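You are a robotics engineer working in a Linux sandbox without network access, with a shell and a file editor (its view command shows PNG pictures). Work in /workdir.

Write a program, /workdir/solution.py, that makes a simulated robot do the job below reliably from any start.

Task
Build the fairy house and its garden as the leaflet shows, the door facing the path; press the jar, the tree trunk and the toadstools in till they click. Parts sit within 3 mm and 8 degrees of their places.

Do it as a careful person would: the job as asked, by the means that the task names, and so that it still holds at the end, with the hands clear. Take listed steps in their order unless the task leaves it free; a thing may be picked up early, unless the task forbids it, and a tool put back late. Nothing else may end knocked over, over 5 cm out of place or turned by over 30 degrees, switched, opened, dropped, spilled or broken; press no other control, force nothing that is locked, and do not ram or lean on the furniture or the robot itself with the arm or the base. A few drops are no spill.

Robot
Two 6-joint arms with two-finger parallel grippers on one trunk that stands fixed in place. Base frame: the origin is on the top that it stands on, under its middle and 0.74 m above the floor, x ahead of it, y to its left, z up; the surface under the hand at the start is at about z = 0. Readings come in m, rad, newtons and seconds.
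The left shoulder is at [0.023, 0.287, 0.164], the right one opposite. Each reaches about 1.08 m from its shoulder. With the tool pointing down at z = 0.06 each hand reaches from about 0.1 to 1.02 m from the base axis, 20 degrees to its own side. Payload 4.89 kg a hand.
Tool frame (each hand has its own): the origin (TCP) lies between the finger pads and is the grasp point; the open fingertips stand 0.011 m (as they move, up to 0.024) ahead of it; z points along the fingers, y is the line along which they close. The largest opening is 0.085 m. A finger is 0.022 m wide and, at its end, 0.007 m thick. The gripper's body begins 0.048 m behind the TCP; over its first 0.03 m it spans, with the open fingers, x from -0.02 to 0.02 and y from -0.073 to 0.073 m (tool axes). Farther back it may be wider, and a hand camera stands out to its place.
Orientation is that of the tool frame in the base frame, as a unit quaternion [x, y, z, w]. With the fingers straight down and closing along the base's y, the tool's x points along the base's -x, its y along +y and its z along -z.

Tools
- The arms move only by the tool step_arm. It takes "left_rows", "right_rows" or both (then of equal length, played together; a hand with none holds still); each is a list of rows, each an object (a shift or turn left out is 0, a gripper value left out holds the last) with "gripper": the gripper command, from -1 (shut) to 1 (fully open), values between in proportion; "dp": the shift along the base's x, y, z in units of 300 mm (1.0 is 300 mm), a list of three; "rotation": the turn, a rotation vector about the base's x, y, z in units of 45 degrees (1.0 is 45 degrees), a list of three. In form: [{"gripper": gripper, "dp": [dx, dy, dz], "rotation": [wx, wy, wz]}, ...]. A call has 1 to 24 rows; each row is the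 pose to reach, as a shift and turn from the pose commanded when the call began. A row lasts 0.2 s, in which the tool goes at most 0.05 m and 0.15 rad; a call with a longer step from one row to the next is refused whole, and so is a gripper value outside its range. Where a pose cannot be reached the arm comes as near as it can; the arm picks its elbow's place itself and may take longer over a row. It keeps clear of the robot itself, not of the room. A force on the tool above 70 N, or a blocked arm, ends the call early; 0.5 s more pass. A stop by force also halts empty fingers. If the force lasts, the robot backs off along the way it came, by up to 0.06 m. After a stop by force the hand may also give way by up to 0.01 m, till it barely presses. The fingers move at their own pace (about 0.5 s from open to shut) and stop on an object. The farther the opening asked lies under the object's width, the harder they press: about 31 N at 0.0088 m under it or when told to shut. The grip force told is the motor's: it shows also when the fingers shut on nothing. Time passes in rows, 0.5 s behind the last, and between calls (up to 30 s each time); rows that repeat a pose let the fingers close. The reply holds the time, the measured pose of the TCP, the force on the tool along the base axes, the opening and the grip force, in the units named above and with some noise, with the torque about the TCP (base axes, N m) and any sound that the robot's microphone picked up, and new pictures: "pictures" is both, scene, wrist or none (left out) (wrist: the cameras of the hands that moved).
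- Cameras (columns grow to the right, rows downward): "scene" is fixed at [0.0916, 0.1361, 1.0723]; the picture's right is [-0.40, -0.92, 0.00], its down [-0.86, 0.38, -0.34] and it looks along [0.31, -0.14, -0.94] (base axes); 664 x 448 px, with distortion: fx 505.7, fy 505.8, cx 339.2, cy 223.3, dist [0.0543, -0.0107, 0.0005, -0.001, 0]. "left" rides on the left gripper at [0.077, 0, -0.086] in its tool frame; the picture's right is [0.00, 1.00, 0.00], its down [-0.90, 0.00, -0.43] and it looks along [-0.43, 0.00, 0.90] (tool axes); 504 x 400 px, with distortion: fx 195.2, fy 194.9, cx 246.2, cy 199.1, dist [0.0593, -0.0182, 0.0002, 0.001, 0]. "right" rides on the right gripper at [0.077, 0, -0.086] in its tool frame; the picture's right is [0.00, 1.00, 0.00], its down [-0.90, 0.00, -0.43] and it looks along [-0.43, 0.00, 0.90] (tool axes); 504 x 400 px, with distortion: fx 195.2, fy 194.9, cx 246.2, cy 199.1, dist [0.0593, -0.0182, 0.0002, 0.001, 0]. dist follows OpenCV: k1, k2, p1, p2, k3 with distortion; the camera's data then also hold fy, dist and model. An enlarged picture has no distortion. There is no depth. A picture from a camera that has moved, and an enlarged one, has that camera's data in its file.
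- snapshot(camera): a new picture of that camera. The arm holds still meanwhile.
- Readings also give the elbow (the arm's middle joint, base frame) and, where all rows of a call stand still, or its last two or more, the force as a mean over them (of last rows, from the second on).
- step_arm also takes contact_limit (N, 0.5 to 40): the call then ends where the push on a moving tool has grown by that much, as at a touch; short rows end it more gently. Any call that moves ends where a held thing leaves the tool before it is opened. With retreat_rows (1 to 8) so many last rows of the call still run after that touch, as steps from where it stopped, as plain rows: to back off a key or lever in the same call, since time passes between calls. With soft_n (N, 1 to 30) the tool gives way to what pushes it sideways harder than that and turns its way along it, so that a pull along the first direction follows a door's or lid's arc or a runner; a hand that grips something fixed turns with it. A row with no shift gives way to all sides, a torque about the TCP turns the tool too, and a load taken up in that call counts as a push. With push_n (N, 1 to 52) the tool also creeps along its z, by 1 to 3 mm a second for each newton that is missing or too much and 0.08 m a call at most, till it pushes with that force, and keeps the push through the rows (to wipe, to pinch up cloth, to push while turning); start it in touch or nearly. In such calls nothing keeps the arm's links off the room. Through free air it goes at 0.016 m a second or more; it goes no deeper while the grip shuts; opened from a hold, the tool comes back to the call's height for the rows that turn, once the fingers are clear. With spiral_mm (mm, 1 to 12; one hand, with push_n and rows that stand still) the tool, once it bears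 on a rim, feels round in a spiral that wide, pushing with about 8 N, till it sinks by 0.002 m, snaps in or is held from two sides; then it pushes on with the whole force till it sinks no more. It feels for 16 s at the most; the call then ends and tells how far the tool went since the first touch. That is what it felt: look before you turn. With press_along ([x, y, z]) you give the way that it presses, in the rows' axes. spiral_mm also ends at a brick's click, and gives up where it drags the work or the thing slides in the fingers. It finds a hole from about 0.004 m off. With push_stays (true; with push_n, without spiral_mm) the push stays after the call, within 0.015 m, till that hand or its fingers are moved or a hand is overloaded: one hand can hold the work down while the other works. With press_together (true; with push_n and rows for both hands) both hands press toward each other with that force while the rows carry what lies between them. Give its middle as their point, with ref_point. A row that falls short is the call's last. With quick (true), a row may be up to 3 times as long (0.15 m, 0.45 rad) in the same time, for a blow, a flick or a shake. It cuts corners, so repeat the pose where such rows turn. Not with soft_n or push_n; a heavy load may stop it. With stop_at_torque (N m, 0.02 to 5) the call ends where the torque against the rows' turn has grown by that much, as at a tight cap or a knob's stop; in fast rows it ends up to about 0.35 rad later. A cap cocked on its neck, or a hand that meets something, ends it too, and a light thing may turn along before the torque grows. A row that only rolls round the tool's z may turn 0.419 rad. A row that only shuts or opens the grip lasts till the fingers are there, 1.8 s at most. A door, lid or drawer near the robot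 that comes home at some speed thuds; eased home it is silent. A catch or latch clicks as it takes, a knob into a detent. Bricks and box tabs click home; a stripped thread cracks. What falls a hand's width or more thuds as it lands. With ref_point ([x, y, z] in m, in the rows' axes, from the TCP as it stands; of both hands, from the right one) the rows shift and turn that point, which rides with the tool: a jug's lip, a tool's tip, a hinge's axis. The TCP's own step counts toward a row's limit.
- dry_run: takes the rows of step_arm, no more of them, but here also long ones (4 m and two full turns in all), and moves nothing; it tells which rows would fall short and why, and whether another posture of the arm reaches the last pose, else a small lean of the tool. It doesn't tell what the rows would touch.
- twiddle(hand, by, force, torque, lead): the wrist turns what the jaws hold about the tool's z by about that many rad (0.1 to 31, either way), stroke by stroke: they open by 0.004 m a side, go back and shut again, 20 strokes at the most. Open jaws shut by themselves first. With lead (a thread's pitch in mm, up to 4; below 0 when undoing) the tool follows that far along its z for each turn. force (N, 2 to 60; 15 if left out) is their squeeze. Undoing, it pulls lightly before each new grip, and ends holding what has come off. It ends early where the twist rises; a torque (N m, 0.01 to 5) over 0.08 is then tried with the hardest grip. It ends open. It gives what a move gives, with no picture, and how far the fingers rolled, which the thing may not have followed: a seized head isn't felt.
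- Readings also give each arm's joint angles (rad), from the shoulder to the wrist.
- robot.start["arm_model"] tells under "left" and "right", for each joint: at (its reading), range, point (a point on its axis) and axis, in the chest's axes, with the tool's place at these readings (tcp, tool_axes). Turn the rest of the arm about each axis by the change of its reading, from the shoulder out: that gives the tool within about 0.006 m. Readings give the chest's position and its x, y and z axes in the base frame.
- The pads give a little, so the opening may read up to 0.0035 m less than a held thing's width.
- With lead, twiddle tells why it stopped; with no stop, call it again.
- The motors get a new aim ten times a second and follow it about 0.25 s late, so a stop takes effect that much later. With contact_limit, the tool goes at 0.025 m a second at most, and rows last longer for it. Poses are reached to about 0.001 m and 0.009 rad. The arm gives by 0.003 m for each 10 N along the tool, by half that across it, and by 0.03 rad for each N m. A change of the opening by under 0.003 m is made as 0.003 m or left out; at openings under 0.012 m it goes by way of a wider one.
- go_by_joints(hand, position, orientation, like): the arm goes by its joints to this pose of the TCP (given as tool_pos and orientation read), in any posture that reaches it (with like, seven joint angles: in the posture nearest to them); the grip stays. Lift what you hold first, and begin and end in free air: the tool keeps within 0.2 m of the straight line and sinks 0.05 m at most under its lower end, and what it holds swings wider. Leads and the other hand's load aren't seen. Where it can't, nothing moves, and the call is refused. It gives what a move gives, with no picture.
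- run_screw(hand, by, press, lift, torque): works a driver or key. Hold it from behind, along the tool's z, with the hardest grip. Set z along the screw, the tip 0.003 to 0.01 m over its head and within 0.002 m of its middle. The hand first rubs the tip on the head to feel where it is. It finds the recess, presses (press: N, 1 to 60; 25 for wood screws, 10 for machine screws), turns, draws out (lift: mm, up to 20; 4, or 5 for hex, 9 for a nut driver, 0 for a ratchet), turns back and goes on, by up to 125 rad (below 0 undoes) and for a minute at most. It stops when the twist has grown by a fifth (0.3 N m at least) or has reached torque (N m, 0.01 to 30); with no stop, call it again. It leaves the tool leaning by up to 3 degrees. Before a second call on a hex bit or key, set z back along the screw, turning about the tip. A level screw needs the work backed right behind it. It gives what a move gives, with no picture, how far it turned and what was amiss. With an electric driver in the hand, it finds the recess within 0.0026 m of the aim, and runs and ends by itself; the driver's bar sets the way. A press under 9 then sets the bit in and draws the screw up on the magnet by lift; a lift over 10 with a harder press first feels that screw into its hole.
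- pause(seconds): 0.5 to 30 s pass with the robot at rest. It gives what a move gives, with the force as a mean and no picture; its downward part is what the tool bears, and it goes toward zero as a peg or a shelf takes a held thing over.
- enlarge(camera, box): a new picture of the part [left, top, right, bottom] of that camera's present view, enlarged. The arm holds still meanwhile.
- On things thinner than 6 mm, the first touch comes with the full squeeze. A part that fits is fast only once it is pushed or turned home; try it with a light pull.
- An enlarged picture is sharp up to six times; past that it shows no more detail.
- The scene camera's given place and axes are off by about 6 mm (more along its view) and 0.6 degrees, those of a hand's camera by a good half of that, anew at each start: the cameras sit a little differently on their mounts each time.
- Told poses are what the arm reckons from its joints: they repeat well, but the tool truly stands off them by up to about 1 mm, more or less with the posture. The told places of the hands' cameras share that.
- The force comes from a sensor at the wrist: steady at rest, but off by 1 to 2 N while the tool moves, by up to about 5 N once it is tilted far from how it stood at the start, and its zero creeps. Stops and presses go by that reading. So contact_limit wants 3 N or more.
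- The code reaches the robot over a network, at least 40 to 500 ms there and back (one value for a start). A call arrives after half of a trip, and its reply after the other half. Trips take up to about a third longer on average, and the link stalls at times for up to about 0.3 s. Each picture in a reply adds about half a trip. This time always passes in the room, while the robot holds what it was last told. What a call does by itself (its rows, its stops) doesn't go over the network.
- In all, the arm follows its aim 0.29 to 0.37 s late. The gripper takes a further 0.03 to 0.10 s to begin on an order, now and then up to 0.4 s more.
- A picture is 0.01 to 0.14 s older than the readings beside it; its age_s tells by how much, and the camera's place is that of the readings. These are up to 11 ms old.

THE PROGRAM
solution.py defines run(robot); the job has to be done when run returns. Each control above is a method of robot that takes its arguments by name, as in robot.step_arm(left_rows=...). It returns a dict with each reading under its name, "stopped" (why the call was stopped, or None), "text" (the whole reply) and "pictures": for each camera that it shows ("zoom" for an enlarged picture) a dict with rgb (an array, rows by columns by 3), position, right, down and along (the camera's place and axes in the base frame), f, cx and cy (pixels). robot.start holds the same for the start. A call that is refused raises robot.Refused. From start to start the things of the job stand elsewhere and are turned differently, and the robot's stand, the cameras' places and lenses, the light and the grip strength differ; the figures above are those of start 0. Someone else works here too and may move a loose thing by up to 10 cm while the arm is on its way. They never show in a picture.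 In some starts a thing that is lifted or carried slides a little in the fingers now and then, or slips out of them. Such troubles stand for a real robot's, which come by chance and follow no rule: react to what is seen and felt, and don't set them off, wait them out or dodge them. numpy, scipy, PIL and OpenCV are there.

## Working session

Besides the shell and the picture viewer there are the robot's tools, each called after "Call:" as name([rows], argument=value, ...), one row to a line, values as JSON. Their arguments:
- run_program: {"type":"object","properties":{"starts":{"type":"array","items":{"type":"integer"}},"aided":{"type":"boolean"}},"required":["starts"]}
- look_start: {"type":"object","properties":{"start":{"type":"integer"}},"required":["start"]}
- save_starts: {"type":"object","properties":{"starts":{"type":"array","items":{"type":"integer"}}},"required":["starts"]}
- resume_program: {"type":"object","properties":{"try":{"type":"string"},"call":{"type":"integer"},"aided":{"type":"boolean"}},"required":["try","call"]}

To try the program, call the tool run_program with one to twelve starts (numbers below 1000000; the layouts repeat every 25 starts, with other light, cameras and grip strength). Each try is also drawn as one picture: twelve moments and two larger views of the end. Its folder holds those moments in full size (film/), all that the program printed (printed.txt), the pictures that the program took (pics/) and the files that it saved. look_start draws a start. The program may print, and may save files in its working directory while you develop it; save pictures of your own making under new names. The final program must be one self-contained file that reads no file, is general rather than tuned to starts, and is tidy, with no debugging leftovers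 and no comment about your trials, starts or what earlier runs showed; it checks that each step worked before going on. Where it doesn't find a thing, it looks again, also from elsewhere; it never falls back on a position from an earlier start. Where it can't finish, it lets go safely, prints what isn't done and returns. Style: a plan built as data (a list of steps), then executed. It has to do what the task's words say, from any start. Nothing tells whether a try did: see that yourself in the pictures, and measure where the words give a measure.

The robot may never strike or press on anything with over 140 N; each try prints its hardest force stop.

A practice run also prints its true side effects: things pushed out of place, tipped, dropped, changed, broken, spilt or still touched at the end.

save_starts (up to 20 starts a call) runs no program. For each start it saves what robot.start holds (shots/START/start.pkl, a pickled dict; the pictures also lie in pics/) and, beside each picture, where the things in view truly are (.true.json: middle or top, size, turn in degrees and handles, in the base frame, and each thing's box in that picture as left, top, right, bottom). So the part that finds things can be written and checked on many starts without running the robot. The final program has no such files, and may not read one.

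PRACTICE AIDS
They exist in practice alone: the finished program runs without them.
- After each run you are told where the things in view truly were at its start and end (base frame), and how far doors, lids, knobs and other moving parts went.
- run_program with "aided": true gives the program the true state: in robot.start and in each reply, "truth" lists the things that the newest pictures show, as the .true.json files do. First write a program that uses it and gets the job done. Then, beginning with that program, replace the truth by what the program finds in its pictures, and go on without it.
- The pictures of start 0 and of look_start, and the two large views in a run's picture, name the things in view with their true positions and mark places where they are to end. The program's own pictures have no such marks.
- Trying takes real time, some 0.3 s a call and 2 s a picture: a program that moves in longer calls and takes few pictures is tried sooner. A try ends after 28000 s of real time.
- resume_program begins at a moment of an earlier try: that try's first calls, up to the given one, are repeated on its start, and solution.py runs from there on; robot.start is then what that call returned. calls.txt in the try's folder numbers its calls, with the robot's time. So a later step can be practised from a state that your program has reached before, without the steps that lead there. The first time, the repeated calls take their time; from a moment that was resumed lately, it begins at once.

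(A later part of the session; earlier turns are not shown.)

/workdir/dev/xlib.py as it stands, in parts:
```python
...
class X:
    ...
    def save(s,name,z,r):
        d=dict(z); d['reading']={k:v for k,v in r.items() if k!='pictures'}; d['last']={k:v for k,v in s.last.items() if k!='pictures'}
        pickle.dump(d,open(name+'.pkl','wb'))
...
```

```bash
cd /workdir && ls && ls runs | tail -20 && cmp solution.py runs/041_start182/solution.py && echo same; ls runs/041_start182 | head -30
```

```text
__pycache__
build.sh
dev
pics
runs
shots
solution.py
src
src_v31
src_v38
start0
040_start166
040_start167
040_start168
040_start169
040_start170
040_start171
040_start172
040_start173
041_start174
041_start175
041_start176
041_start178
041_start179
041_start180
041_start181
041_start182
041_start183
041_start184
041_start185
041_start352
same
calls.txt
film
film.png
pics
printed.txt
solution.py
```

View /workdir/runs/041_start182/film.png

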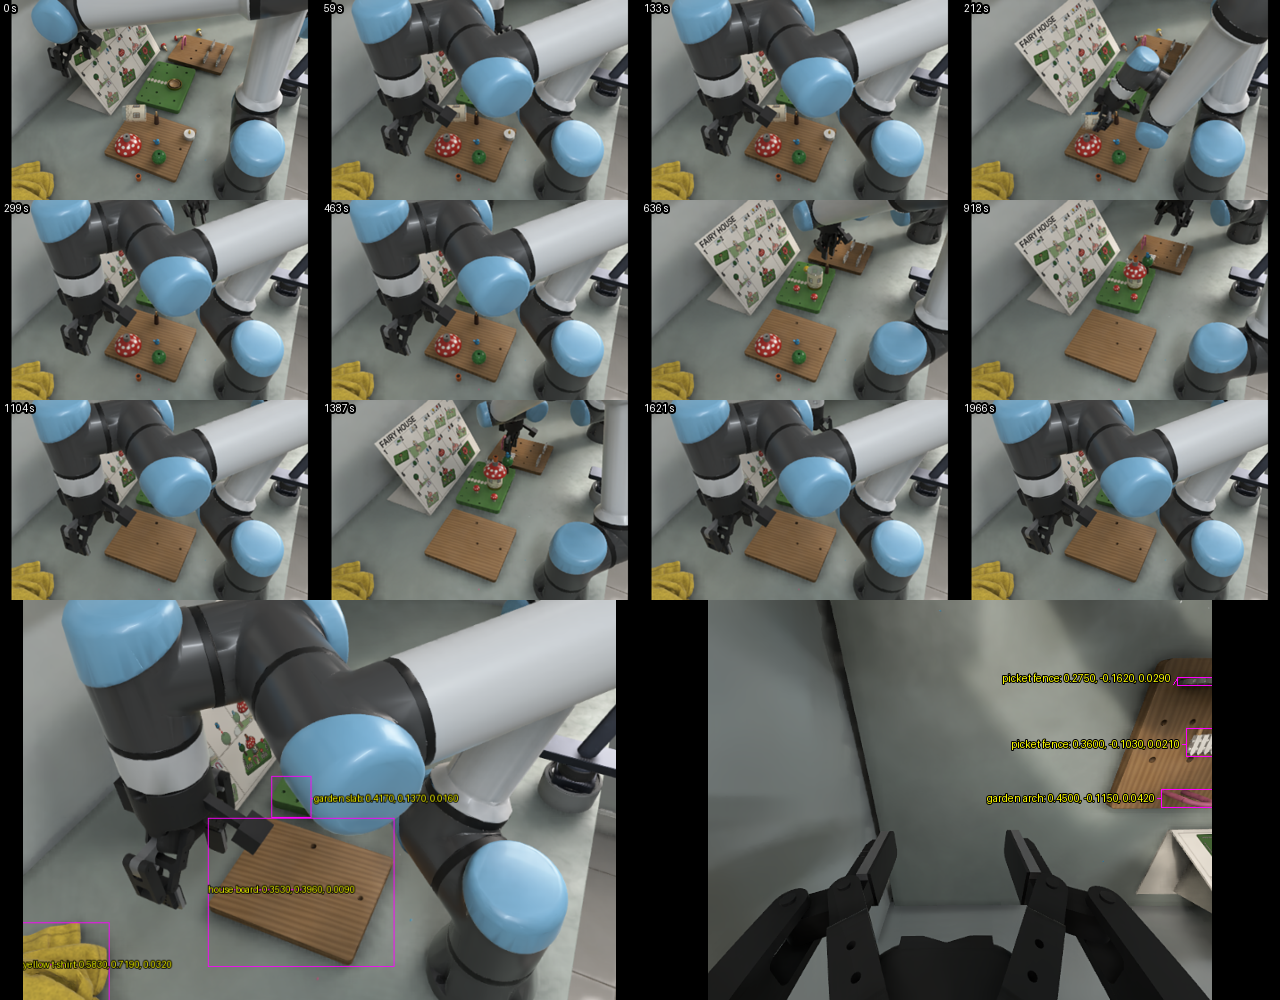

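```bash
cd /workdir && cat runs/041_start182/printed.txt | cut -c1-260; echo; wc -l runs/041_start182/calls.txt; ls runs/041_start182/pics | grep png | wc -l; ls runs/041_start182/film; sed -n 1,60p dev/endcheck.py
```

```text
front red toadstool: the fingers closed to 36 mm on the front red toadstool, which is not as planned; trying again
left front fence: stopped in row 4 (right hand): the held thing left the tool; the commanded pose is now the measured one; trying again
Stopped: the left front fence could not be put in its place. Not done: left front fence, right front fence, right side fence, arch

813 runs/041_start182/calls.txt
182
00_0s.png
01_59s.png
02_133s.png
03_212s.png
04_299s.png
05_463s.png
06_636s.png
07_918s.png
08_1104s.png
09_1387s.png
10_1621s.png
11_1966s.png
import numpy as np,sys
SE={'candle':[(0,30,47)],'jar':[(0,30,61)],'roof':[(0,30,117)],'pot':[(0,30,146)],'trunk':[(-86,54,47)],'crown':[(-86,54,81)],'bird':[(-86,55,106)],
 'stool':[(-58,-22,32),(58,-22,32),(78,53,32)],'fence':[(-72,-68,33,0),(72,-68,33,0),(-107,-14,33,90),(107,-14,33,90)],'arch':[(0,-68,46,0)]}
for line in open(sys.argv[1]):
    if not line.strip(): continue
    n,*items=[x.split() for x in line.split(';')]
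    s=np.array(n[1:],float); a=np.radians(s[2]); R=np.array([[np.cos(a),np.sin(a)],[-np.sin(a),np.cos(a)]])
    worst=(0,''); wa=(0,''); used=set()
    for k,*v in items:
        v=np.array(v,float); p=np.r_[R@(v[:2]-s[:2]),v[2]]
        seat=min(SE[k],key=lambda q:np.linalg.norm(p-q[:3])); used.add((k,seat)); worst=max(worst,(np.linalg.norm(p-seat[:3]),k))
        if k in('jar','bird'): wa=max(wa,(abs((v[3]-s[2]+180)%360-180),k))
        if k in('fence','arch'): wa=max(wa,(abs((v[3]-s[2]-seat[3]+90)%180-90),k))
    print(n[0],'worst %.1f mm %s'%worst,'| %.0f deg %s'%wa,'| not listed:',[k for k in SE for q in SE[k] if (k,q) not in used])
```

```bash
cd /workdir && awk '{print}' runs/041_start182/calls.txt | cut -c1-150 | sed -n '1,5p'; echo ...; grep -n "" runs/041_start182/calls.txt | awk -F'[ :]' 'NR>0' | tail -260 | cut -c1-120 | head -140
```

```text
1 1.2 s step_arm
2 3.6 s step_arm
3 4.8 s step_arm
4 6.1 s step_arm
5 9.9 s step_arm
...
554:554 1104.8 s step_arm
555:555 1108.3 s step_arm
556:556 1111.6 s step_arm
557:557 1112.8 s step_arm
558:558 1113.0 s enlarge
559:559 1114.5 s step_arm
560:560 1117.5 s step_arm
561:561 1118.7 s step_arm
562:562 1120.2 s step_arm
563:563 1121.7 s step_arm
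564:564 1123.0 s step_arm
565:565 1125.7 s step_arm
566:566 1126.9 s step_arm
567:567 1128.4 s step_arm
568:568 1129.9 s step_arm
569:569 1133.5 s step_arm
570:570 1137.2 s step_arm
571:571 1140.4 s step_arm
572:572 1140.7 s enlarge
573:573 1143.5 s step_arm
574:574 1143.7 s enlarge
575:575 1178.1 s step_arm
576:576 1181.9 s step_arm
577:577 1185.6 s step_arm
578:578 1186.8 s step_arm
579:579 1187.0 s enlarge
580:580 1188.4 s step_arm
581:581 1191.5 s step_arm
582:582 1192.7 s step_arm
583:583 1194.2 s step_arm
584:584 1195.7 s step_arm
585:585 1196.9 s step_arm
586:586 1199.6 s step_arm
587:587 1200.8 s step_arm
588:588 1202.3 s step_arm
589:589 1203.8 s step_arm
590:590 1207.2 s step_arm
591:591 1210.6 s step_arm
592:592 1214.1 s step_arm
593:593 1214.3 s enlarge
594:594 1217.4 s step_arm
595:595 1217.6 s enlarge
596:596 1249.0 s step_arm
597:597 1253.3 s step_arm
598:598 1254.5 s step_arm
599:599 1254.8 s enlarge
600:600 1256.2 s step_arm
601:601 1259.0 s step_arm
602:602 1260.3 s step_arm
603:603 1261.8 s step_arm
604:604 1263.2 s step_arm
605:605 1264.5 s step_arm
606:606 1267.4 s step_arm
607:607 1268.7 s step_arm
608:608 1270.2 s step_arm
609:609 1271.9 s step_arm
610:610 1273.2 s step_arm
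611:611 1273.4 s enlarge
612:612 1276.2 s step_arm
613:613 1276.5 s enlarge
614:614 1307.8 s step_arm
615:615 1309.2 s step_arm
616:616 1313.3 s step_arm
617:617 1317.1 s step_arm
618:618 1318.5 s step_arm
619:619 1318.8 s enlarge
620:620 1320.2 s step_arm
621:621 1323.0 s step_arm
622:622 1324.2 s step_arm
623:623 1325.8 s step_arm
624:624 1327.2 s step_arm
625:625 1328.5 s step_arm
626:626 1331.3 s step_arm
627:627 1332.5 s step_arm
628:628 1334.3 s step_arm
629:629 1336.0 s step_arm
630:630 1337.3 s step_arm
631:631 1337.5 s enlarge
632:632 1339.7 s step_arm
633:633 1340.0 s enlarge
634:634 1373.9 s step_arm
635:635 1377.6 s step_arm
636:636 1381.2 s step_arm
637:637 1384.4 s step_arm
638:638 1385.7 s step_arm
639:639 1385.9 s enlarge
640:640 1387.3 s step_arm
641:641 1390.3 s step_arm
642:642 1391.6 s step_arm
643:643 1393.0 s step_arm
644:644 1394.5 s step_arm
645:645 1395.8 s step_arm
646:646 1398.5 s step_arm
647:647 1399.7 s step_arm
648:648 1401.2 s step_arm
649:649 1402.7 s step_arm
650:650 1406.3 s step_arm
651:651 1410.0 s step_arm
652:652 1413.2 s step_arm
653:653 1413.5 s enlarge
654:654 1416.3 s step_arm
655:655 1416.5 s enlarge
656:656 1447.9 s step_arm
657:657 1452.2 s step_arm
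658:658 1453.5 s step_arm
659:659 1453.7 s enlarge
660:660 1455.1 s step_arm
661:661 1458.0 s step_arm
662:662 1459.2 s step_arm
663:663 1460.7 s step_arm
664:664 1462.2 s step_arm
665:665 1463.4 s step_arm
666:666 1466.3 s step_arm
667:667 1467.5 s step_arm
668:668 1469.0 s step_arm
669:669 1470.8 s step_arm
670:670 1472.0 s step_arm
671:671 1472.2 s enlarge
672:672 1475.1 s step_arm
673:673 1475.3 s enlarge
674:674 1509.0 s step_arm
675:675 1512.6 s step_arm
676:676 1516.0 s step_arm
677:677 1517.3 s step_arm
678:678 1517.5 s enlarge
679:679 1518.9 s step_arm
680:680 1521.8 s step_arm
681:681 1523.0 s step_arm
682:682 1524.5 s step_arm
683:683 1525.9 s step_arm
684:684 1527.2 s step_arm
685:685 1529.8 s step_arm
686:686 1531.0 s step_arm
687:687 1532.6 s step_arm
688:688 1534.0 s step_arm
689:689 1537.7 s step_arm
690:690 1541.3 s step_arm
691:691 1544.6 s step_arm
692:692 1544.8 s enlarge
693:693 1547.2 s step_arm
```

```bash
cd /workdir && python3 - <<'E'
import glob,re
from PIL import Image, ImageDraw
d='runs/041_start182/'
calls=[l.split() for l in open(d+'calls.txt')]
en=[(int(c[0]),float(c[1])) for c in calls if c[-1]=='enlarge']
fs=sorted(glob.glob(d+'pics/*zoom*.png'))
print(len(en),len(fs), fs[:3], fs[-3:])
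sel=list(zip(en,fs))
sel=[s for s in sel if s[0][1]>930]
print(len(sel))
W,H=260,206
sel=sel[:36]
im=Image.new('RGB',(W*6,H*6))
for i,((n,t),f) in enumerate(sel):
    a=Image.open(f).convert('RGB').resize((W,H)); ImageDraw.Draw(a).text((3,3),f'{n} {t:.0f}s',fill='yellow'); im.paste(a,((i%6)*W,(i//6)*H))
im.save('/tmp/m182.png')
E
sed -n '1,400p' src/75_grasp.py
```

```text
179 179 ['runs/041_start182/pics/014_zoom.png', 'runs/041_start182/pics/016_zoom.png', 'runs/041_start182/pics/019_zoom.png'] ['runs/041_start182/pics/856_zoom.png', 'runs/041_start182/pics/858_zoom.png', 'runs/041_start182/pics/863_zoom.png']
48
# ---------------------------------------------------------------- choosing grasps

# The holds of a pad on a spot, with their costs: how far the spot lies off its middle, and behind its tip.
OFFSETS, DEPTHS = {0: 0, -4: 0.4, 4: 0.4, -7: 1.2, 7: 1.2}, {7: 0, 10: 0.1, 4.5: 0.6, 3: 1.5}
FULL = {(offset, depth): OFFSETS[offset] + DEPTHS[depth] for depth in DEPTHS for offset in OFFSETS}
CORNER = {(offset, 1.5): 0 for offset in (-8.5, -7, 7, 8.5)}

# A grip, in millimetres and degrees: the height on the part's axis that the pads close on, the part's width there,
# the turns of the closing line about that axis (None for any), the most pitch, how little it is liked, and the holds.
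Grip = namedtuple("Grip", "height width turns pitch cost holds", defaults=(None, 140, 0, FULL))
ANY_TURN = range(0, 360, 15)
GRIPS = {
    "candle": [Grip(13, 35.8)],
    "jar": [Grip(62, 58, pitch=60), Grip(46, 58, cost=0.2)],
    "yellow toadstool": [Grip(31, 26)],
    "red toadstool": [Grip(31, 26)],
    "trunk": [Grip(42, 14.3), Grip(28, 15.5, cost=0.5)],
    "crown": [Grip(19, 42.8)],
    "bird": [Grip(18.3, 16.3, (70, 80, 90, 100, 110, 250, 260, 270, 280, 290))],
    "roof": [Grip(43, 21, pitch=15)],
    "pot": [Grip(26, 16)],
    "fence": [Grip(32, 6.3, (0, 180), 30), Grip(27, 58, (90, 270), cost=1), Grip(33, 58, (90, 270), 90, 4, CORNER)],
    "arch": [Grip(62, 8.6, (0, 180), 30), Grip(38, 42.6, (90, 270), cost=1), Grip(42, 42.6, (90, 270), 90, 4, CORNER)],
}
BIRD_NECK, HEAD_AND_BEAK = 0.0256, 0.014
LYING = {"jar": 90, "yellow toadstool": 73, "red toadstool": 73, "trunk": 88, "pot": 86, "candle": 90, "bird": 84}
RODS = ("pot", "trunk", "candle")
SLACK, MOST_LEAN, MOST_SLANT = 0.004, 92, 0.45
SAFE, RISKY = 6, 16                                  # how unsafe a pinch may be
DROPS = {0: 0, 0.003: 1.5, 0.006: 4}                 # how far above its seat a part may be let go, and the cost

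# Tool poses in the part's frame, their costs, the width between the pads, how far it may shrink as they shut,
# and the room that the arm must have to spare.
Family = namedtuple("Family", "tools costs width shrink spare", defaults=(0.0, SPARE))
Move = namedtuple("Move", "cost hand grip family pick_opening end put_opening")


def closing_turns(pose, choice):
    """The turns about a part's axis, out of a choice or else any, at which the closing line lies about level."""
    up = pose[2, :3]
    turns = (heading(up) if norm(up[:2]) > 0.01 else 0) + np.array(ANY_TURN) if choice is None else choice
    return [yaw for yaw in turns if abs(up @ turn("z", yaw)[:3, 1]) < (0.06 if choice is None else MOST_SLANT)]


def head_grasps(bird, pose):
    """The families of grasps that take a lying bird by its head and beak, with the pads' edges clear of its tail."""
    head = bird.points[bird.points[:, 2] > BIRD_NECK]
    for yaw in closing_turns(pose, None) if pose[2, 2] < 0.5 else ():
        across = head @ turn("z", yaw)[:3, 1]
        width, middle = min(np.ptp(across), HEAD_AND_BEAK), (across.min() + across.max()) / 2
        pitches, depths = np.array(list(product((82, 86, 90, 97, 104, 110), (7.5, 6.5, 5.5, 4.5)))).T
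        tools = [shift(z=BIRD_NECK) @ tool_facing(yaw, pitch) @ shift(0.011, middle, depth * MM - fingertip(width))
                 for pitch, depth in zip(pitches, depths)]
        yield Family(np.array(tools), 8 - depths, width)


def grasps(thing, pose):
    """The families of grasps by which a part in a pose can be put into its seat."""
    for grip in GRIPS[thing.kind]:
        turns, width = closing_turns(pose, grip.turns), grip.width * MM
        pitches = [pitch for pitch in np.arange(-135, 136, 7.5) if abs(pitch) <= grip.pitch]
        aims = np.array([shift(z=grip.height * MM) @ tool_facing(yaw, pitch) for yaw in turns for pitch in pitches])
        nudges = np.array([shift(offset * MM, 0, depth * MM - fingertip(width)) for offset, depth in grip.holds])
        if len(aims):
            costs = grip.cost + np.tile([*grip.holds.values()], len(aims))
            yield Family((aims[:, None] @ nudges).reshape(-1, 4, 4), costs, width)
    if thing.kind == "bird":
        yield from head_grasps(thing, pose)


def skew_grasps(thing, pose):
    """The families of grasps that are a little askew on a lying rod, which the pads turn straight as they shut."""
    lying = thing.kind in RODS and pose[2, 2] < 0.5
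    for family, skew in product(grasps(thing, pose) if lying else (), (-8, 8, -15, 15)):
        to_pads = shift(z=fingertip(family.width) - 0.007)
        pads = pose @ family.tools @ to_pads
        pads[:, :3, :3] = turn("z", skew)[:3, :3] @ pads[:, :3, :3]
        tools = inv(pose) @ pads @ inv(to_pads)
        width = 2 * np.abs(moved(inv(tools), thing.points)[..., 1]).max()
        yield Family(tools, family.costs + abs(skew) / 8, width, width - family.width)


def contacts(points, up):
    """Where closing pads meet some points, and how unsafe that hold is; all is given from between the fingertips."""
    x, y, z = points.T
    well_inside = (np.abs(x) < 0.0085) & (z < -0.0025) & (z > -0.033)
    under = [(np.abs(x - drop * up[0]) < 0.0125) & (z - drop * up[2] < 0.0015) for drop in np.arange(0, 0.03, 0.005)]
    if not well_inside.any() or z[under[0]].min() < -0.055:
        return 0, 0, np.inf
    low, high = y[well_inside].min(), y[well_inside].max()
    a, b = (points[well_inside & (np.abs(y - side) < 0.0004), ::2] for side in (low, high))
    askew = norm(np.maximum(np.maximum(a.min(axis=0) - b.max(axis=0), b.min(axis=0) - a.max(axis=0)), 0))
    in_the_way = np.ptp(y[np.any(under, axis=0)]) - (high - low)
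    on_tips = sum(norm(np.ptp(patch, axis=0)) < 0.002 for patch in (a, b))
    return low, high, (8 * askew / max(high - low, MM)) ** 2 + 5 * in_the_way / MM + 3 * on_tips


def pinches(thing, pose, most_unsafe):
    """The families of other grasps, with a level closing line, for getting a part out of a tight place."""
    points = moved(pose, np.vstack([piece.wire(thing.radius / 20) for piece in thing.pieces if piece.faces is None]))
    sites, centre = moved(pose, np.outer(np.linspace(0, 2, 7), thing.middle)), moved(pose, thing.middle)[0]
    found, floor = {}, points[:, 2].min() + 2 * UNDER_FINGERS
    asides = MM * np.array([0, -3, 3, -6, 6, -8, 8])
    for site, yaw, pitch, aside in product(sites, ANY_TURN, range(-51, 52, 17), asides):
        tips = shift(*site) @ tool_facing(heading(pose[:3, 2]) + yaw, pitch) @ shift(aside, 0, 0.007)
        tips = raised(tips, floor + 0.011 * abs(tips[2, 0]))
        low, high, cost = contacts(moved(inv(tips), points), tips[2, :3])
        if cost < most_unsafe and 0.005 < (width := round((high - low) / 0.002) * 0.002) < WIDEST - SLACK:
            cost += 1 + 60 * norm(np.cross(site - centre, tips[:3, 1])) + (aside / 0.006) ** 2
            tool = inv(pose) @ tips @ shift(0, (low + high) / 2, -fingertip(width))
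            found.setdefault(width, []).append((tool, cost))
    return [Family(*map(np.array, zip(*grips)), width) for width, grips in found.items()]


def lean_cost(ups, tools):
    """The cost of each tool pose (rows) for each way that may be up in the part's frame (columns)."""
    lean, sideways = np.degrees(np.arccos(np.clip(-tools[:, :3, 2] @ ups.T, -1, 1))), np.abs(tools[:, :3, 1] @ ups.T)
    return np.where((lean < MOST_LEAN) & (sideways < MOST_SLANT), 0.5 * (lean / 30) ** 2 + 10 * sideways, np.inf)


def tightness(room):
    return np.interp(room, (0, *FINGER_ROOM), (1e3, 2, 0.8, 0.3, 0))


class Planner:
    """Chooses a hand and a grasp."""

    def __init__(self, arms):
        self.arms, self.room = arms, arms.room

    def best_move(self, thing, start, ends, families):
        """The best way of taking a part from one pose to any of some others; None if there is none."""
        best, ends = None, np.array(ends).reshape(-1, 4, 4)
        ups, which = np.unique(ends[:, 2, :3].round(4), axis=0, return_inverse=True)
        for family in families if len(ends) else ():
            costs = family.costs + self.room.whims(len(family.costs))
            costs = costs[:, None] + lean_cost(start[None, 2, :3], family.tools) + lean_cost(ups, family.tools)
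            least = costs.min(axis=1)
            costs[costs > least[:, None] + 2] = np.inf
            order = np.argsort(least)[:np.isfinite(least).sum()]
            batches = np.array_split(order, len(order) * max(len(ends) // len(ups), 8) // 1500 + 1)
            for batch, hand in product(batches, PARKED):
                if len(batch) == 0 or best and least[batch[0]] + 0.3 > best.cost:
                    break
                pairs = costs[batch][:, which.ravel()]
                move = self.best_of(thing, hand, start, ends, family, family.tools[batch], pairs)
                best = move if move and (best is None or move.cost < best.cost) else best
        return best

    def best_of(self, thing, hand, start, ends, family, grips, costs):
        opening = family.width + SLACK
        pick_room = self.room.finger_room(hand, start @ grips, opening, thing, family.spare)
        rows, columns = np.nonzero(np.isfinite(costs) & (pick_room > 0)[:, None])
        if len(rows) == 0:
            return None
        puts = ends[columns] @ grips[rows]
        put_room = self.room.finger_room(hand, puts, opening, thing)
        first, last = joints_for(hand, start @ grips[rows]), joints_for(hand, puts)
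        effort = np.nan_to_num(0.15 * norm(last - first, axis=1) + 0.02 * (first[:, 5] ** 2 + last[:, 5] ** 2))
        effort += 0.2 * (hand != self.arms.active)
        total = costs[rows, columns] + tightness(pick_room[rows]) + tightness(put_room) + effort
        best = total.argmin()
        if put_room[best] == 0:
            return None
        pick_opening, put_opening = (min(opening + room, WIDEST) for room in (pick_room[rows[best]], put_room[best]))
        return Move(total[best], hand, grips[rows[best]], family, pick_opening, ends[columns[best]], put_opening)

    def rests(self, thing, attitudes, turns=range(0, 360, 30)):
        """Poses in which a part rests on a free spot in one of these attitudes."""
        centred = [shift(*-moved(attitude, thing.middle)[0]) @ attitude for attitude in attitudes]
        resting = [shift(z=-moved(attitude, thing.points)[:, 2].min()) @ attitude for attitude in centred]
        return [shift(*spot) @ turn("z", yaw) @ attitude
                for spot in self.room.free_spots(thing, 6) for yaw in turns for attitude in resting]

    def best_drop(self, thing, start, choices, families):
        """The best move to a pose or to just above it.  `choices` holds lists of poses under their extra costs."""
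        best = None
        for (cost, ends), (drop, drop_cost) in product(choices.items(), DROPS.items()):
            if best is None or cost + drop_cost + 1 < best.cost:
                move = self.best_move(thing, start, shift(z=drop) @ np.reshape(ends, (-1, 4, 4)), families)
                if move and (best is None or move.cost + cost + drop_cost < best.cost):
                    best = move._replace(cost=move.cost + cost + drop_cost)
        return best

    def finishing_move(self, thing, start, goals):
        """The best move to a goal; a lying bird may first go in facing any way."""
        choices = {0: goals}
        if thing.kind == "bird" and start[2, 2] < 0.9:
            choices[1.5] = [goals[0] @ turn("z", yaw) for yaw in ANY_TURN]
        return self.best_drop(thing, start, choices, list(grasps(thing, start)))

    def detour(self, thing, goals, stops, families):
        """The move to a stop from which a finishing move is possible.

        If the best stop is of no use, an upright part tries other spots, and a lying one other bearings.
        """
        for _ in range(12):
            move = self.best_move(thing, thing.pose, stops, families)
            if move is None or self.finishing_move(thing, move.end, goals):
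                return move
            varied = 3 if move.end[2, 2] > 0.99 else 2
            stops = [stop for stop in stops if norm(stop[:3, varied] - move.end[:3, varied]) > MM]
        return None

    def pinches(self, thing):
        """Other grasps; after some setbacks only the safe ones."""
        return pinches(thing, thing.pose, RISKY if self.room.whim < 1 else SAFE)

    def aside(self, thing, families=None):
        """A move that puts a part on a free spot, lying as it does now."""
        stops = self.rests(thing, [thing.pose], range(0, 360, 60))
        return self.best_move(thing, thing.pose, stops, families or [*grasps(thing, thing.pose), *self.pinches(thing)])

    def last_resort(self, thing):
        """A move aside by any grasp, for which the arm has hardly any room to spare."""
        families = [*grasps(thing, thing.pose), *pinches(thing, thing.pose, RISKY)]
        return self.aside(thing, [family._replace(spare=SPARE / 3) for family in families])

    def plan(self, thing, goals):
        """The move to a goal or, failing that, to a pose from which there is a better way on; None if there is none."""
        if move := self.finishing_move(thing, thing.pose, goals):
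            return move
        rolls = closing_turns(thing.pose, None) if thing.kind in LYING else ()
        lying = self.rests(thing, [turn("y", -LYING[thing.kind]) @ turn("z", -roll) for roll in rolls])
        elsewhere = self.rests(thing, [thing.pose])
        return (self.detour(thing, goals, lying or elsewhere, list(grasps(thing, thing.pose)))
                or self.detour(thing, goals, elsewhere, list(skew_grasps(thing, thing.pose)))
                or self.detour(thing, goals, elsewhere, self.pinches(thing)) or self.aside(thing))

    def shove(self, thing):
        """A hand, and its first and last pose, for pushing a part into the open with the shut fingertips; or None."""
        points, relief = moved(thing.pose, thing.points), self.room.relief(thing)

        def crowding(azimuth):
            path = points + direction(azimuth, 90) * np.array([0.01, 0.02, 0.04, 0.07, 0.1])[:, None, None]
            in_the_way, nearby = (np.maximum(relief.at(path, margin) - path[..., 2], 0) for margin in (0, 0.02))
            cramped = max(0, CRAMPED - from_shoulders(path[2, 0]))
            return 10 * in_the_way[:3].mean() + nearby.mean() + 0.1 * cramped + MM * self.room.whims(1)[0]

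        low = points[:, 2].min() + 0.002
        high = max(low, points[:, 2].max() - 0.006)
        summit = points[points[:, 2] >= high].mean(axis=0) - thing.centre
        for azimuth in sorted(ANY_TURN, key=crowding)[:10]:
            way, tools = direction(azimuth, 90), []
            aims = [(thing.centre, low), (thing.centre + summit - way * (summit @ way), high)]
            for pitch, yaw, (aim, height) in product((0, -20, 20, -45, 45), (90, -90, 0, 180), aims):
                tips = shift(*aim[:2], height + 0.011 * abs(np.sin(np.radians(pitch))))
                tools.append(tips @ tool_facing(azimuth + yaw, pitch) @ shift(z=-fingertip(0)))
            run_up = np.linspace(np.min((points - thing.centre) @ way) - 0.016, 0.015, 8)
            for hand in PARKED:
                rooms = [self.room.finger_room(hand, shift(*way * along) @ tools, 0, thing) for along in run_up]
                rooms.append(self.room.finger_room(hand, shift(*way * run_up[0]) @ tools, 0))
                for tool in np.array(tools)[np.all(rooms, axis=0)][:1]:
                    return hand, shift(*way * run_up[0]) @ tool, shift(*way * run_up[-1]) @ tool
        return None
```

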